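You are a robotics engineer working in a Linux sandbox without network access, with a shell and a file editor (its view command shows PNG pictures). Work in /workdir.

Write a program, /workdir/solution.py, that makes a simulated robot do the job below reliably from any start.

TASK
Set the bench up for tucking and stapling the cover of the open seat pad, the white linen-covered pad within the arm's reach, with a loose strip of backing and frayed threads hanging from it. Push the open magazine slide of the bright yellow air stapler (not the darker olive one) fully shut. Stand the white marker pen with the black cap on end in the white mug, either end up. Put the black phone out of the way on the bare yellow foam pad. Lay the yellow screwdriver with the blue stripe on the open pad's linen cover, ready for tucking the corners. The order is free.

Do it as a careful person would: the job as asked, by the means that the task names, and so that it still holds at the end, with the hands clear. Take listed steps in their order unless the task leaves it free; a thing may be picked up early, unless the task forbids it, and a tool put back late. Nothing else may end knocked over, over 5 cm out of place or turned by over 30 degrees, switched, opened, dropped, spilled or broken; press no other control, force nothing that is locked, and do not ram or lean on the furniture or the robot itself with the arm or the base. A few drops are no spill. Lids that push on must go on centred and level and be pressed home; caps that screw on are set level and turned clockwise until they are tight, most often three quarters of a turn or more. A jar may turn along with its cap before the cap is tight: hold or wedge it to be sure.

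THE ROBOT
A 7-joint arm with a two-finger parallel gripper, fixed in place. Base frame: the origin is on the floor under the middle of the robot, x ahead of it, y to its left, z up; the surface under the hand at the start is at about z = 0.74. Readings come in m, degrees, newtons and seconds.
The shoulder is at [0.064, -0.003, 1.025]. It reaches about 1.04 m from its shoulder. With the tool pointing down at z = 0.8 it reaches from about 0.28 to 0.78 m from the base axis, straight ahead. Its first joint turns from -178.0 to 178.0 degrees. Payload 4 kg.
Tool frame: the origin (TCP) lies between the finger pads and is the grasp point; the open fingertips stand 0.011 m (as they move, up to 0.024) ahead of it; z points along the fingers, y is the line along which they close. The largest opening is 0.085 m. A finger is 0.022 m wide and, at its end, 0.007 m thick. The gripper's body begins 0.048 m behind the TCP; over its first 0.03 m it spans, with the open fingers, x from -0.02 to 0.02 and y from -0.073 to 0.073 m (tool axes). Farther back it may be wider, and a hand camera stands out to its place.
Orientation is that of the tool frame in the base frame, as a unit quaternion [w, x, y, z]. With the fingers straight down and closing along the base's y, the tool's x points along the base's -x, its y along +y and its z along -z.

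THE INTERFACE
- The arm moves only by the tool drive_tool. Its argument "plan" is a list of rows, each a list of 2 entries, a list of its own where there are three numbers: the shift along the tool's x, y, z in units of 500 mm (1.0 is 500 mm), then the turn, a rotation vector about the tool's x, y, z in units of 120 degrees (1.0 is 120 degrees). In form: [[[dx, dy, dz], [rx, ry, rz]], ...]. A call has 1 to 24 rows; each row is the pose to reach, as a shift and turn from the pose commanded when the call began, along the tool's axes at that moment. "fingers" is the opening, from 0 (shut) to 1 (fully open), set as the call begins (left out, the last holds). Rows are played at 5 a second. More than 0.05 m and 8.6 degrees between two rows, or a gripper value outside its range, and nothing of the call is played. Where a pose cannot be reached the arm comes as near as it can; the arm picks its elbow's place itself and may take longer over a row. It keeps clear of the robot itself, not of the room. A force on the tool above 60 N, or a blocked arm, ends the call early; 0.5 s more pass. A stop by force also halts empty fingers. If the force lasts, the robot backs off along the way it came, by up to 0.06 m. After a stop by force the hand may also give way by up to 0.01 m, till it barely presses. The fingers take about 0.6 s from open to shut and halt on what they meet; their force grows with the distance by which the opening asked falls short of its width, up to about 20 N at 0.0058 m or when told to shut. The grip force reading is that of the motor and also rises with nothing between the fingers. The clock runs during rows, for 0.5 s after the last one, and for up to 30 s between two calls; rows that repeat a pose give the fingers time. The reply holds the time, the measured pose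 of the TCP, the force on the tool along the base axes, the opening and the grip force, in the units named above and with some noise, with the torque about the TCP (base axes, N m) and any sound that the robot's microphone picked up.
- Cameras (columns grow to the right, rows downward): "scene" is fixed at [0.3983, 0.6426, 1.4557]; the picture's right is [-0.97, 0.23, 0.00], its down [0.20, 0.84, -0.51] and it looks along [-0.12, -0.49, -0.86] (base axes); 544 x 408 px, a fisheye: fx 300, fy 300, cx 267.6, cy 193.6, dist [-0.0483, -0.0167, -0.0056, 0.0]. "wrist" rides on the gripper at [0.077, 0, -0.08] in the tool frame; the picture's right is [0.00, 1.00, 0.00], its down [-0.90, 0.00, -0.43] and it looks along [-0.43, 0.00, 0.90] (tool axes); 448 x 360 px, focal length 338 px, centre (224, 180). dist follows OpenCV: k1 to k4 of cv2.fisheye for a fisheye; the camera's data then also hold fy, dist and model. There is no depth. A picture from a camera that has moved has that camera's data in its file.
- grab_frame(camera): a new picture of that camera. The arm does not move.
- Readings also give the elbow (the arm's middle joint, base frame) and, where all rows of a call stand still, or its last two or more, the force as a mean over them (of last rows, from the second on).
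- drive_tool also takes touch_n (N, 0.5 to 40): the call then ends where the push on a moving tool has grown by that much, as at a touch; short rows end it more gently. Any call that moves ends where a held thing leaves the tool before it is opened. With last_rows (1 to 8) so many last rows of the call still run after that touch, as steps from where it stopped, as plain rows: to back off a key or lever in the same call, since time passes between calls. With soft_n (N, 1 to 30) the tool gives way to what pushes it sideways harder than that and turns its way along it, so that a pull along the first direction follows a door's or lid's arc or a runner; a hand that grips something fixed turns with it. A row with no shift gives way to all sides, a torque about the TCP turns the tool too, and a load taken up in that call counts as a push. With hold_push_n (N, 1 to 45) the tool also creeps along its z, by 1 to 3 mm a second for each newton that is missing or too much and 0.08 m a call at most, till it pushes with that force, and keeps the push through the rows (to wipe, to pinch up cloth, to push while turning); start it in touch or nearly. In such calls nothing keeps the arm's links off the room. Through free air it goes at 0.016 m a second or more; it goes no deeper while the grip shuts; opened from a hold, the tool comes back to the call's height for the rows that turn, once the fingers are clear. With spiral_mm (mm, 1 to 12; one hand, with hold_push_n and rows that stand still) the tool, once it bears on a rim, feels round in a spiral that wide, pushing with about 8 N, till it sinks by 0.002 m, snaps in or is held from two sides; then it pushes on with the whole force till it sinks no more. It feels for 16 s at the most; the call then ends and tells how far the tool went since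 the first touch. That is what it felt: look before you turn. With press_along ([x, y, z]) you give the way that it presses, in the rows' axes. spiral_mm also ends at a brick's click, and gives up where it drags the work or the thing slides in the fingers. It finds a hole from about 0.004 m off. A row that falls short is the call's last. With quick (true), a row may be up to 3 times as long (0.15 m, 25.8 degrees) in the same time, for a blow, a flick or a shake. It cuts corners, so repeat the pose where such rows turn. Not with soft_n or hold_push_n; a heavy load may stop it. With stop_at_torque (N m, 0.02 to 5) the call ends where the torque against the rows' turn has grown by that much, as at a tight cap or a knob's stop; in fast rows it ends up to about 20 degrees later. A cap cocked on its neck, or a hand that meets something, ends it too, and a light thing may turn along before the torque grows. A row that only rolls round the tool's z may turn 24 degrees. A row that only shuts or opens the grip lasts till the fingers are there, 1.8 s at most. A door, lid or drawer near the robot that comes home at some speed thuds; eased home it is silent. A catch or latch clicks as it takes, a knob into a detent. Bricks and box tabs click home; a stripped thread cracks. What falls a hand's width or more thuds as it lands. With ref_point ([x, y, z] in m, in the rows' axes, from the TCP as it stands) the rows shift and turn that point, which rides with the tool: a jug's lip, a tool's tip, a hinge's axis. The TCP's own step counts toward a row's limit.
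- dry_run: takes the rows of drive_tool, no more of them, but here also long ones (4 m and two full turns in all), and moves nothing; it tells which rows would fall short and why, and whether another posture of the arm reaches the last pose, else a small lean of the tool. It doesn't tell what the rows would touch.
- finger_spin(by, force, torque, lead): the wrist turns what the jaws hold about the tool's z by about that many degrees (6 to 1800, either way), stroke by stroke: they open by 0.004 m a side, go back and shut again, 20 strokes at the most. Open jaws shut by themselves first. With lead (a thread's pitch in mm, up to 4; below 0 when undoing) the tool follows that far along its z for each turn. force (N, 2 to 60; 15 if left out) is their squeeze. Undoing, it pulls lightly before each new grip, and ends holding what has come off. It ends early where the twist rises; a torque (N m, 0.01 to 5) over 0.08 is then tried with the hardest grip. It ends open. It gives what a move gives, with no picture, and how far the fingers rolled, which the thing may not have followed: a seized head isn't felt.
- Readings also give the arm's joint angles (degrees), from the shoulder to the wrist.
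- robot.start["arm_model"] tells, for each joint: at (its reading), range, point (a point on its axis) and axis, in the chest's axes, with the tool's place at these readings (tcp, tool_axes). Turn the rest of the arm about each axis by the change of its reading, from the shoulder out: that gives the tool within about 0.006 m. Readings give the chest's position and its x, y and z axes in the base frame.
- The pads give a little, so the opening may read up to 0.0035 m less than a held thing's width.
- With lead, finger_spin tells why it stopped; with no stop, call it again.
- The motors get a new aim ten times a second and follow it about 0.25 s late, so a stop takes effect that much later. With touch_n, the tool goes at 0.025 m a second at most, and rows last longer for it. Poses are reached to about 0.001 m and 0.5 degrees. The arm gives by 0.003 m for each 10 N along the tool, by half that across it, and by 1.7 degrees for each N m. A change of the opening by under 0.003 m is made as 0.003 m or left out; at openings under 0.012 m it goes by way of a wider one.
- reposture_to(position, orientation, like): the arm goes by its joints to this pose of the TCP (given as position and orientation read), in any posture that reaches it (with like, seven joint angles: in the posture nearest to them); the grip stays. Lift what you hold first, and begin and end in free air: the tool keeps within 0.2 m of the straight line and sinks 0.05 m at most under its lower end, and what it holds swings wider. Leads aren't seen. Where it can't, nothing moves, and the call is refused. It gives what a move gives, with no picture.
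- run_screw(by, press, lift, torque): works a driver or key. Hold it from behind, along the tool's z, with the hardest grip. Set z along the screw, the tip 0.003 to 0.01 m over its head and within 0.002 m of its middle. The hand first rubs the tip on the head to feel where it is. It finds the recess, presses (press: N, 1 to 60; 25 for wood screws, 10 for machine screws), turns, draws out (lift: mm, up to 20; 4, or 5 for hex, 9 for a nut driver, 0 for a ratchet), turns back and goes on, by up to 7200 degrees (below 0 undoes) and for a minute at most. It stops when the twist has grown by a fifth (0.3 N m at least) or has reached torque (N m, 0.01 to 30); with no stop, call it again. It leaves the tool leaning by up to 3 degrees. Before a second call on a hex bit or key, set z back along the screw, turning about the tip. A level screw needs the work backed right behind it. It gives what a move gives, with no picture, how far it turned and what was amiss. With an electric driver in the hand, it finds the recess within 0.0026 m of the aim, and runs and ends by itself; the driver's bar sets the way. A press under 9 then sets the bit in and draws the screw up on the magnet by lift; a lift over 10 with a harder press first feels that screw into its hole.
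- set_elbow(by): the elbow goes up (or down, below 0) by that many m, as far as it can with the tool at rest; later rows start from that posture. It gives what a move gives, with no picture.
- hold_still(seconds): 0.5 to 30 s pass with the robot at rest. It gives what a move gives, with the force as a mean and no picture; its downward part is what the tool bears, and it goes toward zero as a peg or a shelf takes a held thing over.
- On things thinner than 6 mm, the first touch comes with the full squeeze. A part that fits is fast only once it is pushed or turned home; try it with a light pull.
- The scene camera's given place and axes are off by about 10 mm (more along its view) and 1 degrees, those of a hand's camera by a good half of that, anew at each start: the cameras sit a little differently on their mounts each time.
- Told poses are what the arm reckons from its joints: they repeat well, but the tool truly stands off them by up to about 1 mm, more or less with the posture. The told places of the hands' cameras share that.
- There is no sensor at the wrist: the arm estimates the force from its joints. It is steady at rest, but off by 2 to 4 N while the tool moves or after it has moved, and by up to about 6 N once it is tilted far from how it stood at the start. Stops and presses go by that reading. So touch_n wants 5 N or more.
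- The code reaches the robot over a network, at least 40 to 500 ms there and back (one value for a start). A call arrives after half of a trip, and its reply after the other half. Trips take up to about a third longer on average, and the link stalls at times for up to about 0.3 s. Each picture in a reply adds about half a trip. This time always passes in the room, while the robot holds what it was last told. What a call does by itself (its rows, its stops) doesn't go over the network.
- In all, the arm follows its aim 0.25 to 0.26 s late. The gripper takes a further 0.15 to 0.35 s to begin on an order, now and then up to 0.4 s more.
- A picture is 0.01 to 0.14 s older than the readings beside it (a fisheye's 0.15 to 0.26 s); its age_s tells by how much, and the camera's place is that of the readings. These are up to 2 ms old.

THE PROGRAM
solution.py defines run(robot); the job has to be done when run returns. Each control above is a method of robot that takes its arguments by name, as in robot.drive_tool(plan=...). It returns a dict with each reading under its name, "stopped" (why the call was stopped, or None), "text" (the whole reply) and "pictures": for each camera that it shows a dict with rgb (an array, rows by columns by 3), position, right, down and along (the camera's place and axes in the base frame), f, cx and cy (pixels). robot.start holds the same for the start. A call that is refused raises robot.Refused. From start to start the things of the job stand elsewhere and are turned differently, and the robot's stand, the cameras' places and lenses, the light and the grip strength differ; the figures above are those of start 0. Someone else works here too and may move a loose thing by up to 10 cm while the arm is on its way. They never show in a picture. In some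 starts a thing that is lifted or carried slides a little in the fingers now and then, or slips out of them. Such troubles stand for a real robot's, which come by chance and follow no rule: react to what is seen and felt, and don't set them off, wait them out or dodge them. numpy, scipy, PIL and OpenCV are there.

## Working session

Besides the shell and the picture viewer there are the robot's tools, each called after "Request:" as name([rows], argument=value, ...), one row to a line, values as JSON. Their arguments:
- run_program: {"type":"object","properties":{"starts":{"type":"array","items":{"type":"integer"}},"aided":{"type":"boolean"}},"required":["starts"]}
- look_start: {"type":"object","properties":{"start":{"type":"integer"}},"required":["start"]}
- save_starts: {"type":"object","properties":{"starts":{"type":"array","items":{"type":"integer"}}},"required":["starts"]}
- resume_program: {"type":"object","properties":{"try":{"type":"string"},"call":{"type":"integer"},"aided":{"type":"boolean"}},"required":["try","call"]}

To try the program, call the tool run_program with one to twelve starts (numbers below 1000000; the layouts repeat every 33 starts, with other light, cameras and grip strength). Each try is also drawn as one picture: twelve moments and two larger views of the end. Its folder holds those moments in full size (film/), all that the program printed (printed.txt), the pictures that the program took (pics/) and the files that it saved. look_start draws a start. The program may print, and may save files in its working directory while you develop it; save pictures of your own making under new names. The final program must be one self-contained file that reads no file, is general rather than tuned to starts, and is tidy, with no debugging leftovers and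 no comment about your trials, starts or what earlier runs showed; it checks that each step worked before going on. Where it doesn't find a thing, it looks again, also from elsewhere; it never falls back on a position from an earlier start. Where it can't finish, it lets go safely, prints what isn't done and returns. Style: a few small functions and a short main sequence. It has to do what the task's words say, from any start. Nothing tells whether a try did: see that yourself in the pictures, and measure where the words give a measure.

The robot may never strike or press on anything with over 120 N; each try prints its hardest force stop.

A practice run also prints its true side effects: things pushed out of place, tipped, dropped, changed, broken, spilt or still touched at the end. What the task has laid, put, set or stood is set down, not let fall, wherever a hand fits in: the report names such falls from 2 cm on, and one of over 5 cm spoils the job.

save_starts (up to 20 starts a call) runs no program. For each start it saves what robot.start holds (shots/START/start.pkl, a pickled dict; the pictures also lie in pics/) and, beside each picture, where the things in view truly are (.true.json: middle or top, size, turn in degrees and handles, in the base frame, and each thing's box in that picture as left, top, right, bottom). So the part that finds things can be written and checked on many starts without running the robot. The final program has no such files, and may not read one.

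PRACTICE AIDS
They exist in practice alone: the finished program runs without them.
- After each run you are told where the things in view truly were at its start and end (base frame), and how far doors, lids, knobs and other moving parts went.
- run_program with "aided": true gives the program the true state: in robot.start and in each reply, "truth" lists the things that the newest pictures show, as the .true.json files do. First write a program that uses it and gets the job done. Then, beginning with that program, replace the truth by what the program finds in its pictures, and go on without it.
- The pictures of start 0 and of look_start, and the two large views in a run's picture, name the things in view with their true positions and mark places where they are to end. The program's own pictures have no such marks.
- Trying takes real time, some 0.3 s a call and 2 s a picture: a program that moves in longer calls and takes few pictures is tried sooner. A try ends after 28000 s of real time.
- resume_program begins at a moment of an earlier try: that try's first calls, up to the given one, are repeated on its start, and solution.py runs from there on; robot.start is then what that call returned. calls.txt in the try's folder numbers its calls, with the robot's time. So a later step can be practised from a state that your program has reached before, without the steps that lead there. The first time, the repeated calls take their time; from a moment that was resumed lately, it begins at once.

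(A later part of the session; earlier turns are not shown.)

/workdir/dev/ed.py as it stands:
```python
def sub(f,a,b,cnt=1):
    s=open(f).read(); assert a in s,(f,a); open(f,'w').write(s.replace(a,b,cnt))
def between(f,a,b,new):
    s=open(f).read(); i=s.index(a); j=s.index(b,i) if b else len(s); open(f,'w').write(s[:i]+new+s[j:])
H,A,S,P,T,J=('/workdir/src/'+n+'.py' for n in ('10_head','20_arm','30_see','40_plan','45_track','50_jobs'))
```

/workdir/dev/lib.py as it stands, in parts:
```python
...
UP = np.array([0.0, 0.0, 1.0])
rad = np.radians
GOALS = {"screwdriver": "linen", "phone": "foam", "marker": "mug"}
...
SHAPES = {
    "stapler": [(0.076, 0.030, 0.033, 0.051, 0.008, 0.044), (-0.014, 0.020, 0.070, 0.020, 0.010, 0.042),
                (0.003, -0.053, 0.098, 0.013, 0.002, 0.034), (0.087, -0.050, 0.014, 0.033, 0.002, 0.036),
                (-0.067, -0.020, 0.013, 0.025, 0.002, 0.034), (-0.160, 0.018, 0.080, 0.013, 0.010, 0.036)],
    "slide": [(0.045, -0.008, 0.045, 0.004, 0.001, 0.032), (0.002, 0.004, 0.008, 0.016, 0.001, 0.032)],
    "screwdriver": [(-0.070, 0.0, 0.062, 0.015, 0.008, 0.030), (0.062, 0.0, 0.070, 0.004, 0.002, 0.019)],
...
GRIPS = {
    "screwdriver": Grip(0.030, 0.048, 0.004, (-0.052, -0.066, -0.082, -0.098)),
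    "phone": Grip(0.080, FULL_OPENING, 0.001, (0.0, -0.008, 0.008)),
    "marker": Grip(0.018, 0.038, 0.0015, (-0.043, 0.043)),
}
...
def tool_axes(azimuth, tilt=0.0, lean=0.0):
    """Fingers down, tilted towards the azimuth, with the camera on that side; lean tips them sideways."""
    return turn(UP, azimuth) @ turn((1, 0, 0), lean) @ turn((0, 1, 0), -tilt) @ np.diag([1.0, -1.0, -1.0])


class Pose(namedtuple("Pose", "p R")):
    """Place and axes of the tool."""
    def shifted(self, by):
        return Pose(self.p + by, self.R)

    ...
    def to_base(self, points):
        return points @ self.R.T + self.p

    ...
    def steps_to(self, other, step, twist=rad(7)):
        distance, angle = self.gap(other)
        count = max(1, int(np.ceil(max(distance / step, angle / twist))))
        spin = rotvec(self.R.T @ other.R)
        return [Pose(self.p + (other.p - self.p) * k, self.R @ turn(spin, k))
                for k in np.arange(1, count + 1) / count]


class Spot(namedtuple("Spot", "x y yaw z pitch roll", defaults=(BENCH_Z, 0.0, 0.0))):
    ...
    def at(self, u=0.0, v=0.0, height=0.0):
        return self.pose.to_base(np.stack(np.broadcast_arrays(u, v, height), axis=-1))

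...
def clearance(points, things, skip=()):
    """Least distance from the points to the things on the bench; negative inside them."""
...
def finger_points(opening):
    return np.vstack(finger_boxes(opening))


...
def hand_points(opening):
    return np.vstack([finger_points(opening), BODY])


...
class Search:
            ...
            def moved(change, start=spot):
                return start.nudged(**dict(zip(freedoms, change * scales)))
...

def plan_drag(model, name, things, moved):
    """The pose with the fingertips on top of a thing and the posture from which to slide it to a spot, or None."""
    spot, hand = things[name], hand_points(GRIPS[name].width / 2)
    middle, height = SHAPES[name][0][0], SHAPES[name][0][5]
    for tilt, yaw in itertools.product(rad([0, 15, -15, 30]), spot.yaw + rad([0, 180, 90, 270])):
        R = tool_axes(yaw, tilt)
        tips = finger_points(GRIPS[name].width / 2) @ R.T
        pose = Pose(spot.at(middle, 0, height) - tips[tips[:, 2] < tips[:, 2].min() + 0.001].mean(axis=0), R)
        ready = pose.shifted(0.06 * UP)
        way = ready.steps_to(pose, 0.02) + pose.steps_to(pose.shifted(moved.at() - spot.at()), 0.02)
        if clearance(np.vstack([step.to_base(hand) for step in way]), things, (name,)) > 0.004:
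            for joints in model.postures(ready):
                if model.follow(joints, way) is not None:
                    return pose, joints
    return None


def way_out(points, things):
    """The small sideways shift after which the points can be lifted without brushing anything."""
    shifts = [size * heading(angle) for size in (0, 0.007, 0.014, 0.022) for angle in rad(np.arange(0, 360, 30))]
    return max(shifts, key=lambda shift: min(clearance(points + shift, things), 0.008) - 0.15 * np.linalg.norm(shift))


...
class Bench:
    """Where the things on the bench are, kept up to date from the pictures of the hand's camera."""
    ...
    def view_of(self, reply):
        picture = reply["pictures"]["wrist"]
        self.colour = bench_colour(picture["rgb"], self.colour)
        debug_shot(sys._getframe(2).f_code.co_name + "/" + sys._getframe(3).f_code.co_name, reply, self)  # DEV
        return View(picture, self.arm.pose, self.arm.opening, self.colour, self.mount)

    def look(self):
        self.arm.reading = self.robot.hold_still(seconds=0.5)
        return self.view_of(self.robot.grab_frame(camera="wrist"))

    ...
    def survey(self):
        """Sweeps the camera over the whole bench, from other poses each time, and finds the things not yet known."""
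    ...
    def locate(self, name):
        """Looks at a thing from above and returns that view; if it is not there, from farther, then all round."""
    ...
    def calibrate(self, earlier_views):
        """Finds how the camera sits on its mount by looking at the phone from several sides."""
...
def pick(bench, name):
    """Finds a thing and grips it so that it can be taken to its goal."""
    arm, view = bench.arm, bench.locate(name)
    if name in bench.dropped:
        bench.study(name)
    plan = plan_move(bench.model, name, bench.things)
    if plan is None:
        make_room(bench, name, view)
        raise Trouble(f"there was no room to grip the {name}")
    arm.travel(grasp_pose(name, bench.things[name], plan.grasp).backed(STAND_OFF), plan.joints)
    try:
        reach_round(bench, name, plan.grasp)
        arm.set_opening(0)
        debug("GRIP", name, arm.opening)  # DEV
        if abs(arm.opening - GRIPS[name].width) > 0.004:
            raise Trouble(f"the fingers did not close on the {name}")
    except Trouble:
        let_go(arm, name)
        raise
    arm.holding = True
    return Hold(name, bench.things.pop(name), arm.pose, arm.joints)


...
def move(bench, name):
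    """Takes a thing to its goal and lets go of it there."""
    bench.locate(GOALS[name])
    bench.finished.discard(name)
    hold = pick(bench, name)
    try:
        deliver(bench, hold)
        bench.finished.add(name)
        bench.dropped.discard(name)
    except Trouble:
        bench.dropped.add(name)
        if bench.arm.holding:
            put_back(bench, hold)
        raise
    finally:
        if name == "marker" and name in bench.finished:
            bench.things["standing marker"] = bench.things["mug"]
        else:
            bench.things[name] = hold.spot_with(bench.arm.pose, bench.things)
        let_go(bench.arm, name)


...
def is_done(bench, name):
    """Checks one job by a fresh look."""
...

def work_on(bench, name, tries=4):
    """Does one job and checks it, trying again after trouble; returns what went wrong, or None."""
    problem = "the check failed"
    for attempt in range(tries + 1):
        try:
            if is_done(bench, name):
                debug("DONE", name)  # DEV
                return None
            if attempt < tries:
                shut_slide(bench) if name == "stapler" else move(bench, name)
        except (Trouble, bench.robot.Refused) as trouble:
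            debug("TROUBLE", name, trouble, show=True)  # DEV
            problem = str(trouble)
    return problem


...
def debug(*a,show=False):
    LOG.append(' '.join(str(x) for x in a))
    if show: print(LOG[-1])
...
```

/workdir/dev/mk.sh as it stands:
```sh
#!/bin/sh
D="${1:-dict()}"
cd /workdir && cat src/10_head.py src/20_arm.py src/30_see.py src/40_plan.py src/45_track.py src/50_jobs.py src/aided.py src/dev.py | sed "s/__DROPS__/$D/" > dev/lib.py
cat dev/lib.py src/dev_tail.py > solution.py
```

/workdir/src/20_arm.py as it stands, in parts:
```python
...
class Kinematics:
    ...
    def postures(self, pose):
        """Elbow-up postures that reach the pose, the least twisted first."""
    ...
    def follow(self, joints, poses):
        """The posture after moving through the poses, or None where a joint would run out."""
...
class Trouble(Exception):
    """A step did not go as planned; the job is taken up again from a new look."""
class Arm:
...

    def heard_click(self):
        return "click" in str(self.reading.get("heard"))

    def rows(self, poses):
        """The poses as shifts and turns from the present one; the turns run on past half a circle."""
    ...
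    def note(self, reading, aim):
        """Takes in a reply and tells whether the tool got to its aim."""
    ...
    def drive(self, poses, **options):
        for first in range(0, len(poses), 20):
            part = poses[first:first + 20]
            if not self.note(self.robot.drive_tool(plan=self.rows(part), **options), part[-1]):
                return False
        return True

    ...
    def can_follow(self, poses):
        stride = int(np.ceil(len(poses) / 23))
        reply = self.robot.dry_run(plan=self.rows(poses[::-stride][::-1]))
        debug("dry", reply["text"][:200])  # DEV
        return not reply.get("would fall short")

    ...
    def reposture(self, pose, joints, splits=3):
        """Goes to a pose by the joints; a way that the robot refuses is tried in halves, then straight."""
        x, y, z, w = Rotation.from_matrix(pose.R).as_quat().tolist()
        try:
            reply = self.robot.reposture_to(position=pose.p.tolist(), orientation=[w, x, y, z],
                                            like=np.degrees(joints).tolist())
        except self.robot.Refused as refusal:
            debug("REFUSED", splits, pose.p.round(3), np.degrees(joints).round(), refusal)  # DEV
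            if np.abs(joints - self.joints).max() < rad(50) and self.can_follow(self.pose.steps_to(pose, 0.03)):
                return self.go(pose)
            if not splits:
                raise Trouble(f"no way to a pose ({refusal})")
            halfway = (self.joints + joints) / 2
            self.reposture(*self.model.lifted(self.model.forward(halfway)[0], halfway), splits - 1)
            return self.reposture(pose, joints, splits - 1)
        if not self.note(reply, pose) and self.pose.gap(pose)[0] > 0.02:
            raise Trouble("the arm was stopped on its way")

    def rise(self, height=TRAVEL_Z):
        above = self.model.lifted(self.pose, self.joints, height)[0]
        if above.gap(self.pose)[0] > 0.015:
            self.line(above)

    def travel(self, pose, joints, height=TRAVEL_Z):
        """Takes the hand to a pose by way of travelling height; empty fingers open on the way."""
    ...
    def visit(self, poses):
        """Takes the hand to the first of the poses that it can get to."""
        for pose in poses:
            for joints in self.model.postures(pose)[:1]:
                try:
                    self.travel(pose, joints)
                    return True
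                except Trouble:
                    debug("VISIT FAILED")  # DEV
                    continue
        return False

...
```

View /workdir/runs/024_start28/film.png

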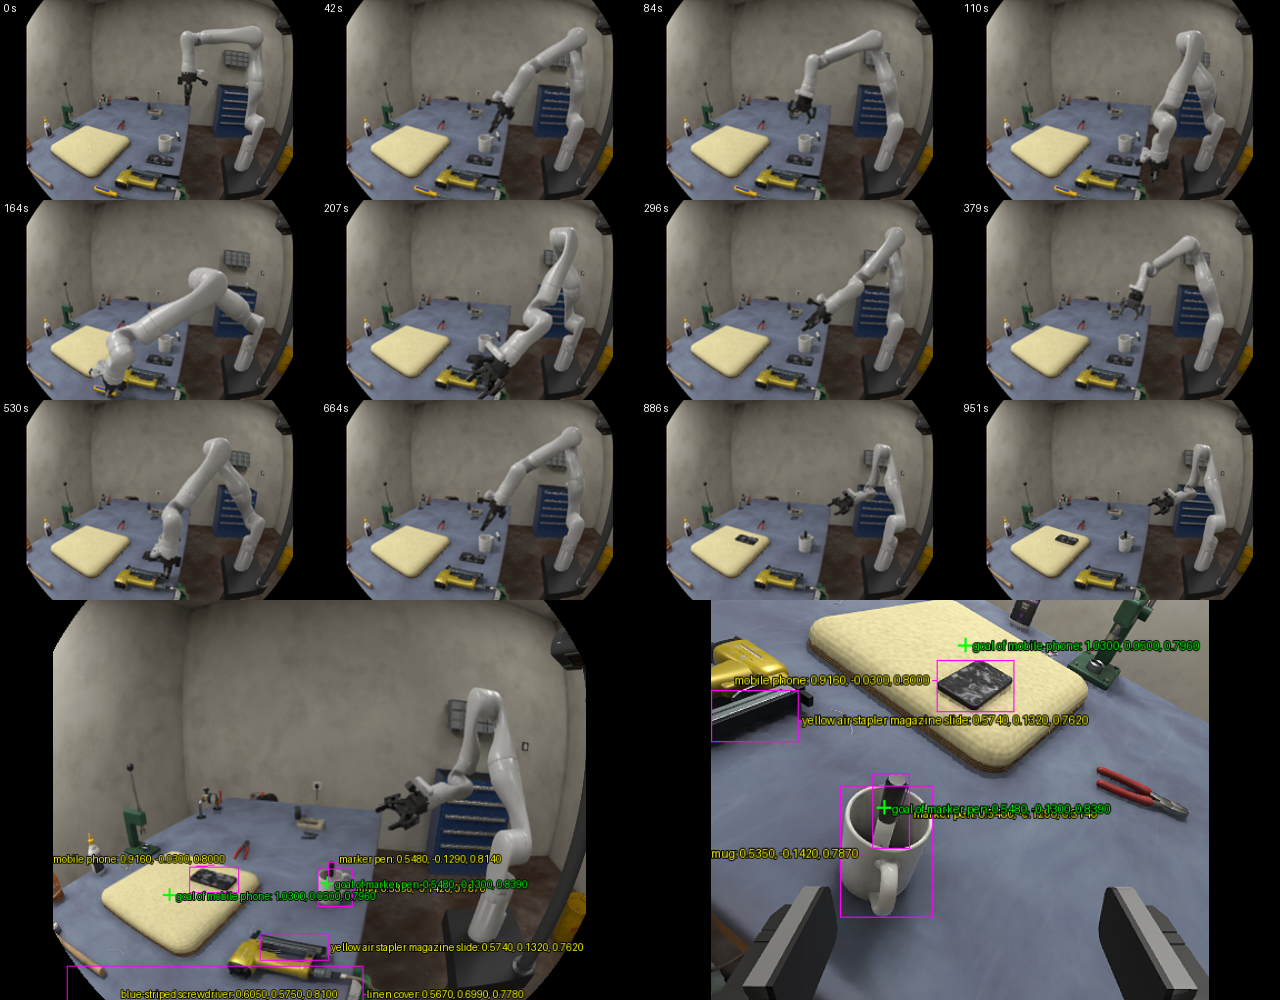

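```bash
cd /workdir; python3 - <<'EOF'
import sys; sys.path.insert(0,'dev')
from ed import *
between(P,'def plan_drag(','def way_out(','''def plan_drag(model, name, things, moved):
    """The pose with the fingertips on top of a thing and the posture from which to slide it to a spot, or None."""
    spot, hand = things[name], hand_points(GRIPS[name].width / 2)
    top, options = spot.at(SHAPES[name][0][0], 0, SHAPES[name][0][5]), []
    for tilt, yaw in itertools.product(rad([0, 15, -15, 30]), spot.yaw + rad([0, 180, 90, 270])):
        R = tool_axes(yaw, tilt)
        tips = finger_points(GRIPS[name].width / 2) @ R.T
        pose = Pose(top - tips[tips[:, 2] < tips[:, 2].min() + 0.001].mean(axis=0), R)
        ready = pose.shifted(0.06 * UP)
        way = ready.steps_to(pose, 0.02) + pose.steps_to(pose.shifted(moved.at() - spot.at()), 0.02)
        room = clearance(np.vstack([step.to_base(hand) for step in way]), things, (name,))
        if room > 0.004:
            options += [(min(room, 0.015), pose, joints) for joints in model.postures(ready)
                        if model.follow(joints, way) is not None]
    return max(options, key=lambda option: option[0])[1:] if options else None


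''')
sub(A,'''    def heard_click(self):''','''    def call(self, control, **arguments):
        """Calls one of the robot's controls; a refusal counts as trouble."""
        try:
            return control(**arguments)
        except self.robot.Refused as refusal:
            raise Trouble(f"the robot refused a step: {refusal}") from refusal

    def heard_click(self):''')
sub(A,'self.note(self.robot.drive_tool(plan=self.rows(part), **options), part[-1])','self.note(self.call(self.robot.drive_tool, plan=self.rows(part), **options), part[-1])')
sub(A,'self.robot.dry_run(plan=self.rows(poses[::-stride][::-1]))','self.call(self.robot.dry_run, plan=self.rows(poses[::-stride][::-1]))')
sub(A,'''            reply = self.robot.reposture_to(position=pose.p.tolist(), orientation=[w, x, y, z],
                                            like=np.degrees(joints).tolist())
        except self.robot.Refused as refusal:''','''            reply = self.call(self.robot.reposture_to, position=pose.p.tolist(), orientation=[w, x, y, z],
                              like=np.degrees(joints).tolist())
        except Trouble as refusal:  # DEV
            debug("REFUSED", splits, pose.p.round(3), np.degrees(joints).round(), refusal)  # DEV
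#FINAL        except Trouble:''')
sub(A,'''            debug("REFUSED", splits, pose.p.round(3), np.degrees(joints).round(), refusal)  # DEV
            if np.abs''','''            if np.abs''') if False else None
s=open(A).read()
i=s.index('        except Trouble as refusal:  # DEV'); j=s.index('            if np.abs(joints - self.joints).max() < rad(50)')
s=s[:i]+'''        except Trouble:
            debug("REFUSED", splits, pose.p.round(3), np.degrees(joints).round())  # DEV
'''+s[j:]
s=s.replace('''                raise Trouble(f"no way to a pose ({refusal})")''','''                raise''')
s=s.replace('''            for joints in self.model.postures(pose)[:1]:
                try:
                    self.travel(pose, joints)
                    return True
                except Trouble:
                    debug("VISIT FAILED")  # DEV
                    continue
''','''            for joints in self.model.postures(pose)[:1]:
                with suppress(Trouble):
                    self.travel(pose, joints)
                    return True
                debug("VISIT FAILED")  # DEV
''')
open(A,'w').write(s)
sub(T,'''        self.arm.reading = self.robot.hold_still(seconds=0.5)
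        return self.view_of(self.robot.grab_frame(camera="wrist"))''','''        self.arm.reading = self.arm.call(self.robot.hold_still, seconds=0.5)
        return self.view_of(self.arm.call(self.robot.grab_frame, camera="wrist"))''')
sub(J,'''    bench.locate(name)
    pad = bench.things[GOALS[name]]
''','''    bench.locate(GOALS[name])
    pad = bench.things[GOALS[name]]
    bench.locate(name)
''')
between(J,'def work_on(',None,'''Job = namedtuple("Job", "words do")
JOBS = {"stapler": Job("shut the stapler's magazine", shut_slide),
        "screwdriver": Job("lay the screwdriver on the linen pad", partial(move, name="screwdriver")),
        "phone": Job("put the phone on the foam pad", partial(move, name="phone")),
        "marker": Job("stand the marker in the mug", partial(move, name="marker"))}


def work_on(bench, name, tries=4):
    """Does one job and checks it, trying again after trouble; returns what went wrong, or None."""
    problem = "the check failed"
    for attempt in range(tries + 1):
        try:
            if is_done(bench, name):
                debug("DONE", name)  # DEV
                return None
            if attempt < tries:
                JOBS[name].do(bench)
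        except Trouble as trouble:
            problem = str(trouble)
            debug("TROUBLE", name, trouble)  # DEV
            print(f"While trying to {JOBS[name].words}: {problem}.")
    return problem


def run(robot):
    """Finds the things, does the jobs, and goes over them again to see that they still hold."""
    bench = Bench(robot)
    with suppress(Trouble):
        bench.calibrate(bench.survey())
    for repeat in range(3):
        problems = {name: work_on(bench, name) for name in JOBS}
        if repeat and not any(problems.values()):
            break
    with suppress(Trouble):
        bench.arm.rise()
    for name, problem in problems.items():
        print(f"Not done: {JOBS[name].words} ({problem})." if problem else f"Done: {JOBS[name].words}.")
''')
EOF
sed -n '/def reposture/,/def rise/p' src/20_arm.py; sed -n '/def visit/,/def lower/p' src/20_arm.py
cat > dev/final.sh <<'EOF'
#!/bin/sh
cd /workdir && for f in 10_head 20_arm 30_see 40_plan 45_track 50_jobs; do grep -v '# DEV$' src/$f.py; echo; done | cat -s | python3 -c "
import sys,re
s=sys.stdin.read()
s=re.sub(r'\n+(?=(def |class |@lru_cache|# -----))','\n\n\n',s)
s=re.sub(r'(@lru_cache[^\n]*)\n+','\\\\1\n',s)
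s=re.sub(r'(# -----[^\n]*)\n+','\\\\1\n\n',s)
s=re.sub(r'(\n    [^\n]*)\n\n(?=[A-Z][A-Za-z_, ]* = )',lambda m:m.group(0),s)
print(s.rstrip())" > dev/final.py
EOF
sh dev/final.sh; sh dev/mk.sh; python3 -m pyflakes dev/final.py 2>&1 | head; python3 -m pycodestyle --max-line-length=125 dev/final.py 2>&1 | head; wc dev/final.py
```

```text
    def reposture(self, pose, joints, splits=3):
        """Goes to a pose by the joints; a way that the robot refuses is tried in halves, then straight."""
        x, y, z, w = Rotation.from_matrix(pose.R).as_quat().tolist()
        try:
            reply = self.call(self.robot.reposture_to, position=pose.p.tolist(), orientation=[w, x, y, z],
                              like=np.degrees(joints).tolist())
        except Trouble:
            debug("REFUSED", splits, pose.p.round(3), np.degrees(joints).round())  # DEV
            if np.abs(joints - self.joints).max() < rad(50) and self.can_follow(self.pose.steps_to(pose, 0.03)):
                return self.go(pose)
            if not splits:
                raise
            halfway = (self.joints + joints) / 2
            self.reposture(*self.model.lifted(self.model.forward(halfway)[0], halfway), splits - 1)
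            return self.reposture(pose, joints, splits - 1)
        if not self.note(reply, pose) and self.pose.gap(pose)[0] > 0.02:
            raise Trouble("the arm was stopped on its way")

    def rise(self, height=TRAVEL_Z):
    def visit(self, poses):
        """Takes the hand to the first of the poses that it can get to."""
        for pose in poses:
            for joints in self.model.postures(pose)[:1]:
                with suppress(Trouble):
                    self.travel(pose, joints)
                    return True
                debug("VISIT FAILED")  # DEV
        return False

    def lower_until_touch(self, depth):
python3.13: No module named pyflakes
python3.13: No module named pycodestyle
 1370  7874 67843 dev/final.py
```

```bash
cd /workdir; cat > dev/lint.py <<'EOF'
import ast,re,builtins,sys
src=open('/workdir/dev/final.py').read(); tree=ast.parse(src)
defs=set(); uses=set(); attrs=set()
for n in ast.walk(tree):
    if isinstance(n,(ast.FunctionDef,ast.ClassDef)): defs.add(n.name)
    elif isinstance(n,ast.Name): (defs if isinstance(n.ctx,ast.Store) else uses).add(n.id)
    elif isinstance(n,ast.arg): defs.add(n.arg)
    elif isinstance(n,ast.alias): defs.add((n.asname or n.name).split('.')[0])
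    elif isinstance(n,ast.Attribute): attrs.add(n.attr)
    elif isinstance(n,ast.ExceptHandler) and n.name: defs.add(n.name)
print('unused',sorted(d for d in defs-uses-attrs if not d.startswith('_')))
print('undefined',sorted(uses-defs-set(dir(builtins))))
for f in ast.walk(tree):
    if isinstance(f,ast.FunctionDef):
        st={n.id for n in ast.walk(f) if isinstance(n,ast.Name) and isinstance(n.ctx,ast.Store)}|{a.arg for a in f.args.args}
        ld={n.id for n in ast.walk(f) if isinstance(n,ast.Name) and isinstance(n.ctx,ast.Load)}
        if st-ld-{'_','self'}: print('unused local',f.name,st-ld-{'_','self'})
        if f.end_lineno-f.lineno>24: print('long',f.name,f.end_lineno-f.lineno)
L=src.split('\n')
for i,l in enumerate(L):
    if len(l)>120: print('wide',i+1,len(l))
    if re.search(r'debug|DEV|truth|open\(|pickle',l): print('leftover',i+1,l)
    if l!=l.rstrip(): print('trailing',i+1)
    if re.match(r'[A-Za-z]',l) and not re.match('(def|class|import|from) ',l) and i>2 and L[i-1]=='' and L[i-2].startswith('    ') and not L[i-2].rstrip().endswith((')',']','}')): print('blank?',i+1,l[:40])
EOF
python3 dev/lint.py
```

```text
unused ['run']
undefined []
wide 643 122
wide 680 125
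wide 692 125
wide 1022 125
blank? 1336 Job = namedtuple("Job", "words do")
```

Request:
run_program(starts=[66,53,34,35,39,26,28,31,32,27,29,25], aided=true)

```text
start 66: the program ran to its end; ended at 781 s after 355 calls; force stops 0; side effects: none; picture: runs/025_start66/film.png
truly, at the start (base frame, m): yellow air stapler magazine slide middle [0.322, 0.297, 0.762], slid to 0.08 (shut 0.0, open 0.11); mobile phone middle [0.55, 0.173, 0.745], turned -149.0 degrees; foam of the bare seat pad top [0.763, 0.623, 0.796], turned -49.0 degrees; marker pen middle [0.662, 0.024, 0.749], turned -40.0 degrees; mug middle [0.779, 0.067, 0.787], turned -166.0 degrees; blue-striped screwdriver middle [0.42, 0.528, 0.755], turned -45.0 degrees; linen cover middle [-0.023, 0.754, 0.778], its own corners [[-0.336, 0.604, 0.743], [0.074, 0.461, 0.751], [0.269, 0.859, 0.742], [-0.108, 1.051, 0.742]], 83% lying open
truly, at the end (base frame, m): yellow air stapler magazine slide middle [0.379, 0.353, 0.762], slid to -0.0 (shut 0.0, open 0.11); mobile phone middle [0.722, 0.574, 0.802], turned -50.0 degrees; foam of the bare seat pad top [0.763, 0.623, 0.796], turned -49.0 degrees; marker pen middle [0.794, 0.073, 0.814], turned -28.0 degrees; mug middle [0.779, 0.067, 0.787], turned -166.0 degrees; linen cover middle [-0.023, 0.754, 0.778], its own corners [[-0.337, 0.603, 0.746], [0.074, 0.461, 0.751], [0.269, 0.859, 0.742], [-0.108, 1.051, 0.742]], 83% lying open; staple strip middle [1.018, -0.028, 0.745], turned -33.0 degrees; staple strip middle [1.05, -0.06, 0.745], turned -53.0 degrees
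truly, parts that move: yellow air stapler magazine slide slides from 0 (shut) to 110 (open) mm: 80 at the start, -0 to 80 on the way, -0 at the end; yellow air stapler trigger turns from 0 (shut) to 14 (open) degrees: -0 at the start, -0 to -0 on the way, -0 at the end
While trying to put the phone on the foam pad: the phone has moved.
While trying to stand the marker in the mug: the thing slipped out of the fingers.
While trying to stand the marker in the mug: the thing slipped out of the fingers.
Done: shut the stapler's magazine.
Done: lay the screwdriver on the linen pad.
Done: put the phone on the foam pad.
Done: stand the marker in the mug.

start 53: the program ran to its end; ended at 480 s after 226 calls; force stops 0; side effects: none; picture: runs/025_start53/film.png
truly, at the start (base frame, m): yellow air stapler magazine slide middle [0.464, 0.155, 0.762], slid to 0.08 (shut 0.0, open 0.11); mobile phone middle [0.583, 0.028, 0.745], turned -24.0 degrees; foam of the bare seat pad top [0.905, 0.481, 0.796], turned -49.0 degrees; marker pen middle [0.689, -0.074, 0.749], turned -13.0 degrees; mug middle [0.926, -0.046, 0.787], turned 40.0 degrees; blue-striped screwdriver middle [0.331, 0.33, 0.755], turned -136.0 degrees; linen cover middle [0.119, 0.612, 0.778], its own corners [[-0.194, 0.463, 0.743], [0.216, 0.319, 0.751], [0.411, 0.718, 0.742], [0.034, 0.91, 0.742]], 83% lying open; yellow air stapler hose coupler middle [0.395, 0.197, 0.762], turned -45.0 degrees; yellow air stapler trigger middle [0.532, 0.278, 0.762], turned to -0.0 degrees (shut 0.0, open 14.0); yellow air stapler middle [0.497, 0.273, 0.762], turned -45.0 degrees; loose thread middle [0.666, 0.276, 0.741]
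truly, at the end (base frame, m): yellow air stapler magazine slide middle [0.52, 0.212, 0.762], slid to 0.0001 (shut 0.0, open 0.11); mobile phone middle [0.771, 0.521, 0.8], turned -50.0 degrees; foam of the bare seat pad top [0.905, 0.481, 0.796], turned -49.0 degrees; marker pen middle [0.909, -0.054, 0.814], turned -16.0 degrees; mug middle [0.926, -0.046, 0.787], turned 40.0 degrees; blue-striped screwdriver middle [0.215, 0.566, 0.811], turned -110.0 degrees; linen cover middle [0.119, 0.612, 0.778], its own corners [[-0.195, 0.462, 0.745], [0.216, 0.319, 0.751], [0.411, 0.718, 0.742], [0.034, 0.91, 0.742]], 83% lying open
truly, parts that move: yellow air stapler magazine slide slides from 0 (shut) to 110 (open) mm: 80 at the start, 0.1 to 80 on the way, 0.1 at the end; yellow air stapler trigger turns from 0 (shut) to 14 (open) degrees: -0 at the start, -0 to -0 on the way, -0 at the end; olive air stapler magazine slide slides from 0 (shut) to 110 (open) mm: 0 at the start, 0 to 0 on the way, 0 at the end
Done: shut the stapler's magazine.
Done: lay the screwdriver on the linen pad.
Done: put the phone on the foam pad.
Done: stand the marker in the mug.

start 34: the program ran to its end; ended at 1720 s after 1067 calls; force stops 0; side effects: none; picture: runs/025_start34/film.png
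truly, at the start (base frame, m): yellow air stapler magazine slide middle [0.538, -0.068, 0.762], slid to 0.08 (shut 0.0, open 0.11); mobile phone middle [0.518, -0.27, 0.745], turned 5.0 degrees; foam of the bare seat pad top [1.08, -0.15, 0.796], turned -94.0 degrees; marker pen middle [0.62, -0.478, 0.749], turned 53.0 degrees; mug middle [0.688, -0.336, 0.787], turned -28.0 degrees; blue-striped screwdriver middle [0.675, 0.137, 0.755], turned 167.0 degrees; linen cover middle [0.617, 0.499, 0.778], its own corners [[0.29, 0.614, 0.743], [0.478, 0.223, 0.751], [0.898, 0.367, 0.742], [0.767, 0.77, 0.742]], 83% lying open
truly, at the end (base frame, m): yellow air stapler magazine slide middle [0.618, -0.068, 0.762], slid to -0.0 (shut 0.0, open 0.11); mobile phone middle [0.98, -0.051, 0.8], turned 90.0 degrees; foam of the bare seat pad top [1.08, -0.15, 0.796], turned -94.0 degrees; marker pen middle [0.673, -0.328, 0.807], turned 41.0 degrees; mug middle [0.703, -0.26, 0.787], turned -30.0 degrees; blue-striped screwdriver middle [0.528, 0.465, 0.812], turned -80.0 degrees; linen cover middle [0.617, 0.499, 0.778], its own corners [[0.288, 0.615, 0.747], [0.478, 0.223, 0.75], [0.898, 0.367, 0.742], [0.767, 0.77, 0.742]], 83% lying open; loose thread middle [0.767, -0.126, 0.741]; yellow air stapler trigger middle [0.673, -0.03, 0.762], turned to -0.0 degrees (shut 0.0, open 14.0); yellow air stapler hose coupler middle [0.519, 0.01, 0.762], turned -90.0 degrees; yellow air stapler middle [0.645, -0.009, 0.762], turned -90.0 degrees
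truly, parts that move: yellow air stapler magazine slide slides from 0 (shut) to 110 (open) mm: 80 at the start, -0 to 80 on the way, -0 at the end; yellow air stapler trigger turns from 0 (shut) to 14 (open) degrees: -0 at the start, -0 to -0 on the way, -0 at the end; olive air stapler magazine slide slides from 0 (shut) to 110 (open) mm: 0 at the start, 0 to 0 on the way, 0 at the end; olive air stapler trigger turns from 0 (shut) to 14 (open) degrees: -0 at the start, -0 to -0 on the way, -0 at the end
While trying to stand the marker in the mug: the marker was not found.
While trying to stand the marker in the mug: the marker was not found.
While trying to stand the marker in the mug: the marker was not found.
While trying to stand the marker in the mug: the marker was not found.
While trying to stand the marker in the mug: the marker was not found.
While trying to stand the marker in the mug: the marker was not found.
While trying to stand the marker in the mug: the marker was not found.
While trying to stand the marker in the mug: the marker was not found.
While trying to stand the marker in the mug: the marker was not found.
While trying to stand the marker in the mug: the marker was not found.
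While trying to stand the marker in the mug: the marker was not found.
Done: shut the stapler's magazine.
Done: lay the screwdriver on the linen pad.
Done: put the phone on the foam pad.
Not done: stand the marker in the mug (the marker was not found).

start 35: the program ran to its end; ended at 502 s after 223 calls; force stops 0; side effects: none; picture: runs/025_start35/film.png
truly, at the start (base frame, m): yellow air stapler magazine slide middle [0.438, -0.118, 0.762], slid to 0.08 (shut 0.0, open 0.11); mobile phone middle [0.428, -0.29, 0.745], turned -89.0 degrees; foam of the bare seat pad top [0.98, -0.2, 0.796], turned -94.0 degrees; marker pen middle [0.496, -0.393, 0.749], turned -169.0 degrees; mug middle [0.635, -0.569, 0.787], turned -56.0 degrees; blue-striped screwdriver middle [0.557, 0.111, 0.755], turned 174.0 degrees; linen cover middle [0.517, 0.449, 0.778], its own corners [[0.19, 0.564, 0.743], [0.378, 0.173, 0.751], [0.798, 0.317, 0.742], [0.667, 0.719, 0.742]], 83% lying open
truly, at the end (base frame, m): yellow air stapler magazine slide middle [0.518, -0.118, 0.762], slid to -0.0 (shut 0.0, open 0.11); mobile phone middle [0.919, -0.097, 0.801], turned 80.0 degrees; foam of the bare seat pad top [0.98, -0.2, 0.796], turned -94.0 degrees; marker pen middle [0.623, -0.553, 0.814], turned -76.0 degrees; mug middle [0.635, -0.569, 0.787], turned -56.0 degrees; blue-striped screwdriver middle [0.555, 0.349, 0.811], turned -160.0 degrees; linen cover middle [0.517, 0.449, 0.778], its own corners [[0.189, 0.564, 0.745], [0.378, 0.173, 0.751], [0.798, 0.317, 0.742], [0.667, 0.719, 0.742]], 83% lying open
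truly, parts that move: yellow air stapler magazine slide slides from 0 (shut) to 110 (open) mm: 80 at the start, -0 to 80 on the way, -0 at the end; yellow air stapler trigger turns from 0 (shut) to 14 (open) degrees: -0 at the start, -0 to -0 on the way, -0 at the end; olive air stapler magazine slide slides from 0 (shut) to 110 (open) mm: 0 at the start, 0 to 0 on the way, 0 at the end
Done: shut the stapler's magazine.
Done: lay the screwdriver on the linen pad.
Done: put the phone on the foam pad.
Done: stand the marker in the mug.

start 39: the program ran to its end; ended at 464 s after 216 calls; force stops 0; side effects: none; picture: runs/025_start39/film.png
truly, at the start (base frame, m): yellow air stapler magazine slide middle [0.488, -0.118, 0.762], slid to 0.08 (shut 0.0, open 0.11); mobile phone middle [0.489, -0.276, 0.745], turned -11.0 degrees; foam of the bare seat pad top [1.03, -0.2, 0.796], turned -94.0 degrees; marker pen middle [0.478, -0.544, 0.749], turned 178.0 degrees; mug middle [0.637, -0.582, 0.787], turned -66.0 degrees; blue-striped screwdriver middle [0.904, 0.108, 0.755], turned 0.0 degrees; linen cover middle [0.567, 0.449, 0.778], its own corners [[0.24, 0.564, 0.743], [0.428, 0.173, 0.751], [0.848, 0.317, 0.742], [0.717, 0.719, 0.742]], 83% lying open; yellow air stapler hose coupler middle [0.469, -0.04, 0.762], turned -90.0 degrees; yellow air stapler middle [0.594, -0.059, 0.762], turned -90.0 degrees; yellow air stapler trigger middle [0.623, -0.08, 0.762], turned to -0.0 degrees (shut 0.0, open 14.0)
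truly, at the end (base frame, m): yellow air stapler magazine slide middle [0.568, -0.118, 0.762], slid to -0.0 (shut 0.0, open 0.11); mobile phone middle [0.96, -0.09, 0.801], turned -90.0 degrees; foam of the bare seat pad top [1.03, -0.2, 0.796], turned -94.0 degrees; marker pen middle [0.628, -0.562, 0.814], turned -74.0 degrees; mug middle [0.637, -0.583, 0.787], turned -66.0 degrees; blue-striped screwdriver middle [0.592, 0.421, 0.813], turned 40.0 degrees; linen cover middle [0.567, 0.449, 0.778], its own corners [[0.238, 0.565, 0.748], [0.428, 0.173, 0.751], [0.848, 0.317, 0.742], [0.717, 0.719, 0.742]], 83% lying open
truly, parts that move: yellow air stapler magazine slide slides from 0 (shut) to 110 (open) mm: 80 at the start, 0 to 80 on the way, -0 at the end; yellow air stapler trigger turns from 0 (shut) to 14 (open) degrees: -0 at the start, -0 to -0 on the way, -0 at the end
Done: shut the stapler's magazine.
Done: lay the screwdriver on the linen pad.
Done: put the phone on the foam pad.
Done: stand the marker in the mug.

start 26: the program ran to its end; ended at 841 s after 396 calls; force stops 0; side effects: none; picture: runs/025_start26/film.png
truly, at the start (base frame, m): yellow air stapler magazine slide middle [0.367, -0.322, 0.762], slid to 0.08 (shut 0.0, open 0.11); mobile phone middle [0.3, -0.491, 0.745], turned -152.0 degrees; foam of the bare seat pad top [0.693, -0.764, 0.796], turned -139.0 degrees; marker pen middle [0.272, -0.643, 0.749], turned 128.0 degrees; mug middle [0.105, -0.758, 0.787], turned -71.0 degrees; blue-striped screwdriver middle [0.614, -0.276, 0.755], turned 138.0 degrees; linen cover middle [0.824, 0.022, 0.778], its own corners [[0.675, 0.335, 0.743], [0.531, -0.074, 0.751], [0.93, -0.269, 0.742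], [1.122, 0.108, 0.742]], 83% lying open
truly, at the end (base frame, m): yellow air stapler magazine slide middle [0.424, -0.379, 0.762], slid to -0.0 (shut 0.0, open 0.11); mobile phone middle [0.662, -0.695, 0.801], turned -141.0 degrees; foam of the bare seat pad top [0.693, -0.764, 0.796], turned -139.0 degrees; marker pen middle [0.101, -0.734, 0.814], turned -178.0 degrees; mug middle [0.105, -0.758, 0.787], turned -71.0 degrees; blue-striped screwdriver middle [0.739, 0.066, 0.812], turned 70.0 degrees; linen cover middle [0.824, 0.022, 0.778], its own corners [[0.674, 0.337, 0.747], [0.531, -0.074, 0.75], [0.93, -0.269, 0.742], [1.122, 0.108, 0.742]], 83% lying open
truly, parts that move: yellow air stapler magazine slide slides from 0 (shut) to 110 (open) mm: 80 at the start, -0 to 80 on the way, -0 at the end; yellow air stapler trigger turns from 0 (shut) to 14 (open) degrees: -0 at the start, -0 to -0 on the way, -0 at the end; olive air stapler magazine slide slides from 0 (shut) to 110 (open) mm: 0 at the start, 0 to 0 on the way, 0 at the end
While trying to put the phone on the foam pad: the phone has moved.
While trying to stand the marker in the mug: the thing slipped out of the fingers.
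While trying to stand the marker in the mug: the thing slipped out of the fingers.
While trying to stand the marker in the mug: the thing slipped out of the fingers.
Done: shut the stapler's magazine.
Done: lay the screwdriver on the linen pad.
Done: put the phone on the foam pad.
Done: stand the marker in the mug.

start 28: the program ran to its end; ended at 771 s after 377 calls; force stops 0; side effects: none; picture: runs/025_start28/film.png
truly, at the start (base frame, m): yellow air stapler magazine slide middle [0.488, 0.132, 0.762], slid to 0.08 (shut 0.0, open 0.11); mobile phone middle [0.55, -0.01, 0.745], turned -90.0 degrees; foam of the bare seat pad top [1.03, 0.05, 0.796], turned -94.0 degrees; marker pen middle [0.487, -0.315, 0.749], turned 107.0 degrees; mug middle [0.536, -0.14, 0.787], turned -140.0 degrees; blue-striped screwdriver middle [0.642, 0.322, 0.755], turned -174.0 degrees; linen cover middle [0.567, 0.699, 0.778], its own corners [[0.24, 0.814, 0.743], [0.428, 0.423, 0.751], [0.848, 0.567, 0.742], [0.717, 0.97, 0.742]], 83% lying open; yellow air stapler hose coupler middle [0.469, 0.21, 0.762], turned -90.0 degrees
truly, at the end (base frame, m): yellow air stapler magazine slide middle [0.568, 0.132, 0.762], slid to -0.0 (shut 0.0, open 0.11); mobile phone middle [0.926, -0.034, 0.801], turned -90.0 degrees; foam of the bare seat pad top [1.03, 0.05, 0.796], turned -94.0 degrees; marker pen middle [0.549, -0.132, 0.814], turned -107.0 degrees; mug middle [0.536, -0.14, 0.787], turned -140.0 degrees; blue-striped screwdriver middle [0.46, 0.635, 0.811], turned -79.0 degrees; linen cover middle [0.567, 0.699, 0.778], its own corners [[0.238, 0.815, 0.747], [0.428, 0.423, 0.75], [0.848, 0.567, 0.742], [0.717, 0.97, 0.742]],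 83% lying open
truly, parts that move: yellow air stapler magazine slide slides from 0 (shut) to 110 (open) mm: 80 at the start, -0 to 80 on the way, -0 at the end; yellow air stapler trigger turns from 0 (shut) to 14 (open) degrees: -0 at the start, -0 to -0 on the way, -0 at the end
While trying to put the phone on the foam pad: the phone has moved.
DRAG phone [ 0.617 -0.024  0.032  0.74   0.     0.   ] [ 0.647 -0.024  0.032  0.74   0.     0.   ]
While trying to put the phone on the foam pad: there was no room to grip the phone.
While trying to stand the marker in the mug: the thing slipped out of the fingers.
Done: shut the stapler's magazine.
Done: lay the screwdriver on the linen pad.
Done: put the phone on the foam pad.
Done: stand the marker in the mug.

start 31: the program ran to its end; ended at 492 s after 224 calls; force stops 0; side effects: none; picture: runs/025_start31/film.png
truly, at the start (base frame, m): yellow air stapler magazine slide middle [0.322, 0.297, 0.762], slid to 0.08 (shut 0.0, open 0.11); mobile phone middle [0.43, 0.214, 0.745], turned 147.0 degrees; foam of the bare seat pad top [0.764, 0.622, 0.796], turned -49.0 degrees; marker pen middle [0.596, 0.001, 0.749], turned -135.0 degrees; mug middle [0.654, 0.211, 0.787], turned 126.0 degrees; blue-striped screwdriver middle [0.341, 0.625, 0.755], turned 48.0 degrees; linen cover middle [-0.022, 0.754, 0.778], its own corners [[-0.335, 0.604, 0.743], [0.074, 0.461, 0.751], [0.269, 0.859, 0.742], [-0.108, 1.051, 0.742]], 83% lying open; yellow air stapler hose coupler middle [0.254, 0.339, 0.762], turned -45.0 degrees; yellow air stapler trigger middle [0.391, 0.419, 0.762], turned to -0.0 degrees (shut 0.0, open 14.0); yellow air stapler middle [0.356, 0.414, 0.762], turned -45.0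 degrees; loose thread middle [0.525, 0.418, 0.741]
truly, at the end (base frame, m): yellow air stapler magazine slide middle [0.379, 0.353, 0.762], slid to 0.0 (shut 0.0, open 0.11); mobile phone middle [0.721, 0.575, 0.802], turned -50.0 degrees; foam of the bare seat pad top [0.764, 0.622, 0.796], turned -49.0 degrees; marker pen middle [0.661, 0.195, 0.814], turned 5.0 degrees; mug middle [0.654, 0.211, 0.787], turned 126.0 degrees; blue-striped screwdriver middle [0.083, 0.716, 0.811], turned 70.0 degrees; linen cover middle [-0.022, 0.754, 0.778], its own corners [[-0.337, 0.603, 0.747], [0.074, 0.461, 0.751], [0.269, 0.859, 0.742], [-0.108, 1.051, 0.742]], 83% lying open
truly, parts that move: yellow air stapler magazine slide slides from 0 (shut) to 110 (open) mm: 80 at the start, 0 to 80 on the way, 0 at the end; yellow air stapler trigger turns from 0 (shut) to 14 (open) degrees: -0 at the start, -0 to -0 on the way, -0 at the end
Done: shut the stapler's magazine.
Done: lay the screwdriver on the linen pad.
Done: put the phone on the foam pad.
Done: stand the marker in the mug.

start 32: the program ran to its end; ended at 524 s after 249 calls; force stops 0; side effects: none; picture: runs/025_start32/film.png
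truly, at the start (base frame, m): yellow air stapler magazine slide middle [0.464, 0.155, 0.762], slid to 0.08 (shut 0.0, open 0.11); mobile phone middle [0.569, 0.05, 0.745], turned 45.0 degrees; foam of the bare seat pad top [0.905, 0.481, 0.796], turned -49.0 degrees; marker pen middle [0.733, -0.071, 0.749], turned -54.0 degrees; mug middle [0.737, 0.072, 0.787], turned -132.0 degrees; blue-striped screwdriver middle [0.55, 0.523, 0.755], turned 48.0 degrees; linen cover middle [0.119, 0.612, 0.778], its own corners [[-0.194, 0.463, 0.743], [0.216, 0.319, 0.751], [0.411, 0.718, 0.742], [0.034, 0.91, 0.742]], 83% lying open
truly, at the end (base frame, m): yellow air stapler magazine slide middle [0.52, 0.212, 0.762], slid to -0.0 (shut 0.0, open 0.11); mobile phone middle [0.779, 0.52, 0.8], turned 130.0 degrees; foam of the bare seat pad top [0.905, 0.481, 0.796], turned -49.0 degrees; marker pen middle [0.748, 0.085, 0.814], turned -146.0 degrees; mug middle [0.737, 0.072, 0.787], turned -132.0 degrees; blue-striped screwdriver middle [0.098, 0.63, 0.813], turned 90.0 degrees; linen cover middle [0.119, 0.612, 0.778], its own corners [[-0.195, 0.462, 0.747], [0.216, 0.319, 0.751], [0.411, 0.718, 0.742], [0.034, 0.91, 0.742]], 83% lying open; loose thread middle [0.666, 0.276, 0.741]; yellow air stapler hose coupler middle [0.396, 0.197, 0.762], turned -45.0 degrees
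truly, parts that move: yellow air stapler magazine slide slides from 0 (shut) to 110 (open) mm: 80 at the start, -0 to 80 on the way, -0 at the end; yellow air stapler trigger turns from 0 (shut) to 14 (open) degrees: -0 at the start, -0 to -0 on the way, -0 at the end; olive air stapler magazine slide slides from 0 (shut) to 110 (open) mm: 0 at the start, 0 to 0 on the way, 0 at the end; olive air stapler trigger turns from 0 (shut) to 14 (open) degrees: -0 at the start, -0 to -0 on the way, -0 at the end
While trying to stand the marker in the mug: the fingers did not close on the marker.
Done: shut the stapler's magazine.
Done: lay the screwdriver on the linen pad.
Done: put the phone on the foam pad.
Done: stand the marker in the mug.

start 27: the program ran to its end; ended at 538 s after 224 calls; force stops 0; side effects: none; picture: runs/025_start27/film.png
truly, at the start (base frame, m): yellow air stapler magazine slide middle [0.464, 0.155, 0.762], slid to 0.08 (shut 0.0, open 0.11); mobile phone middle [0.653, 0.096, 0.745], turned 142.0 degrees; foam of the bare seat pad top [0.905, 0.481, 0.796], turned -49.0 degrees; marker pen middle [0.836, -0.13, 0.749], turned -165.0 degrees; mug middle [0.824, 0.072, 0.787], turned 80.0 degrees; blue-striped screwdriver middle [0.534, 0.547, 0.755], turned 57.0 degrees; linen cover middle [0.119, 0.612, 0.778], its own corners [[-0.194, 0.463, 0.743], [0.216, 0.319, 0.751], [0.41, 0.718, 0.742], [0.033, 0.91, 0.742]], 83% lying open; yellow air stapler hose coupler middle [0.395, 0.198, 0.762], turned -45.0 degrees; yellow air stapler trigger middle [0.532, 0.278, 0.762], turned to -0.0 degrees (shut 0.0, open 14.0); yellow air stapler middle [0.497, 0.273, 0.762], turned -45.0 degrees; loose thread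 middle [0.666, 0.277, 0.741]
truly, at the end (base frame, m): yellow air stapler magazine slide middle [0.52, 0.212, 0.762], slid to 0.0001 (shut 0.0, open 0.11); mobile phone middle [0.815, 0.51, 0.801], turned 120.0 degrees; foam of the bare seat pad top [0.905, 0.481, 0.796], turned -49.0 degrees; marker pen middle [0.82, 0.057, 0.814], turned -36.0 degrees; mug middle [0.824, 0.072, 0.787], turned 80.0 degrees; blue-striped screwdriver middle [0.163, 0.597, 0.813], turned 90.0 degrees; linen cover middle [0.119, 0.612, 0.778], its own corners [[-0.196, 0.462, 0.747], [0.215, 0.319, 0.751], [0.41, 0.718, 0.742], [0.033, 0.91, 0.742]], 83% lying open
truly, parts that move: yellow air stapler magazine slide slides from 0 (shut) to 110 (open) mm: 80 at the start, 0.1 to 80 on the way, 0.1 at the end; yellow air stapler trigger turns from 0 (shut) to 14 (open) degrees: -0 at the start, -0 to -0 on the way, -0 at the end
Done: shut the stapler's magazine.
Done: lay the screwdriver on the linen pad.
Done: put the phone on the foam pad.
Done: stand the marker in the mug.

start 29: the program ran to its end; ended at 545 s after 235 calls; force stops 0; side effects: none; picture: runs/025_start29/film.png
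truly, at the start (base frame, m): yellow air stapler magazine slide middle [0.488, 0.032, 0.762], slid to 0.08 (shut 0.0, open 0.11); mobile phone middle [0.499, -0.14, 0.745], turned -93.0 degrees; foam of the bare seat pad top [1.03, -0.05, 0.796], turned -94.0 degrees; marker pen middle [0.662, -0.268, 0.749], turned 153.0 degrees; mug middle [0.648, -0.427, 0.787], turned 94.0 degrees; blue-striped screwdriver middle [0.736, 0.251, 0.755], turned -1.0 degrees; linen cover middle [0.567, 0.599, 0.778], its own corners [[0.24, 0.714, 0.743], [0.428, 0.323, 0.751], [0.848, 0.467, 0.742], [0.717, 0.869, 0.742]], 83% lying open; yellow air stapler hose coupler middle [0.469, 0.11, 0.762], turned -90.0 degrees; yellow air stapler trigger middle [0.623, 0.07, 0.762], turned to -0.0 degrees (shut 0.0, open 14.0); yellow air stapler middle [0.595, 0.091, 0.762], turned -90.0 degrees; loose thread middle [0.717, -0.026, 0.741]
truly, at the end (base frame, m): yellow air stapler magazine slide middle [0.568, 0.032, 0.762], slid to -0.0 (shut 0.0, open 0.11); mobile phone middle [0.942, -0.038, 0.801], turned -90.0 degrees; foam of the bare seat pad top [1.03, -0.05, 0.796], turned -94.0 degrees; marker pen middle [0.648, -0.444, 0.815], turned -60.0 degrees; mug middle [0.648, -0.427, 0.787], turned 94.0 degrees; blue-striped screwdriver middle [0.463, 0.562, 0.811], turned 110.0 degrees; linen cover middle [0.567, 0.599, 0.778], its own corners [[0.238, 0.715, 0.747], [0.428, 0.323, 0.751], [0.848, 0.467, 0.742], [0.717, 0.869, 0.742]], 83% lying open; staple strip middle [0.75, -0.69, 0.745], turned -78.0 degrees
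truly, parts that move: yellow air stapler magazine slide slides from 0 (shut) to 110 (open) mm: 80 at the start, -0 to 80 on the way, -0 at the end; yellow air stapler trigger turns from 0 (shut) to 14 (open) degrees: -0 at the start, -0 to -0 on the way, -0 at the end; olive air stapler magazine slide slides from 0 (shut) to 110 (open) mm: 0 at the start, 0 to 0 on the way, 0 at the end
While trying to put the phone on the foam pad: the phone has moved.
Done: shut the stapler's magazine.
Done: lay the screwdriver on the linen pad.
Done: put the phone on the foam pad.
Done: stand the marker in the mug.

start 25: the program ran to its end; ended at 507 s after 245 calls; force stops 0; side effects: none; picture: runs/025_start25/film.png
truly, at the start (base frame, m): yellow air stapler magazine slide middle [0.393, 0.297, 0.762], slid to 0.08 (shut 0.0, open 0.11); mobile phone middle [0.556, 0.284, 0.745], turned 143.0 degrees; foam of the bare seat pad top [0.834, 0.622, 0.796], turned -49.0 degrees; marker pen middle [0.706, 0.188, 0.749], turned 4.0 degrees; mug middle [0.78, 0.035, 0.787], turned -84.0 degrees; blue-striped screwdriver middle [0.491, 0.528, 0.755], turned -45.0 degrees; linen cover middle [0.049, 0.754, 0.778], its own corners [[-0.265, 0.604, 0.743], [0.145, 0.461, 0.751], [0.34, 0.859, 0.742], [-0.037, 1.051, 0.742]], 83% lying open; yellow air stapler hose coupler middle [0.325, 0.339, 0.762], turned -45.0 degrees
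truly, at the end (base frame, m): yellow air stapler magazine slide middle [0.45, 0.353, 0.762], slid to -0.0 (shut 0.0, open 0.11); mobile phone middle [0.756, 0.598, 0.801], turned 130.0 degrees; foam of the bare seat pad top [0.834, 0.622, 0.796], turned -49.0 degrees; marker pen middle [0.776, 0.053, 0.814], turned 36.0 degrees; mug middle [0.78, 0.035, 0.787], turned -84.0 degrees; blue-striped screwdriver middle [0.159, 0.712, 0.811], turned 60.0 degrees; linen cover middle [0.048, 0.754, 0.778], its own corners [[-0.266, 0.603, 0.746], [0.145, 0.461, 0.751], [0.34, 0.859, 0.742], [-0.037, 1.051, 0.742]], 83% lying open
truly, parts that move: yellow air stapler magazine slide slides from 0 (shut) to 110 (open) mm: 80 at the start, 0 to 80 on the way, -0 at the end; yellow air stapler trigger turns from 0 (shut) to 14 (open) degrees: -0 at the start, -0 to -0 on the way, -0 at the end
While trying to stand the marker in the mug: the marker has moved.
Done: shut the stapler's magazine.
Done: lay the screwdriver on the linen pad.
Done: put the phone on the foam pad.
Done: stand the marker in the mug.
```

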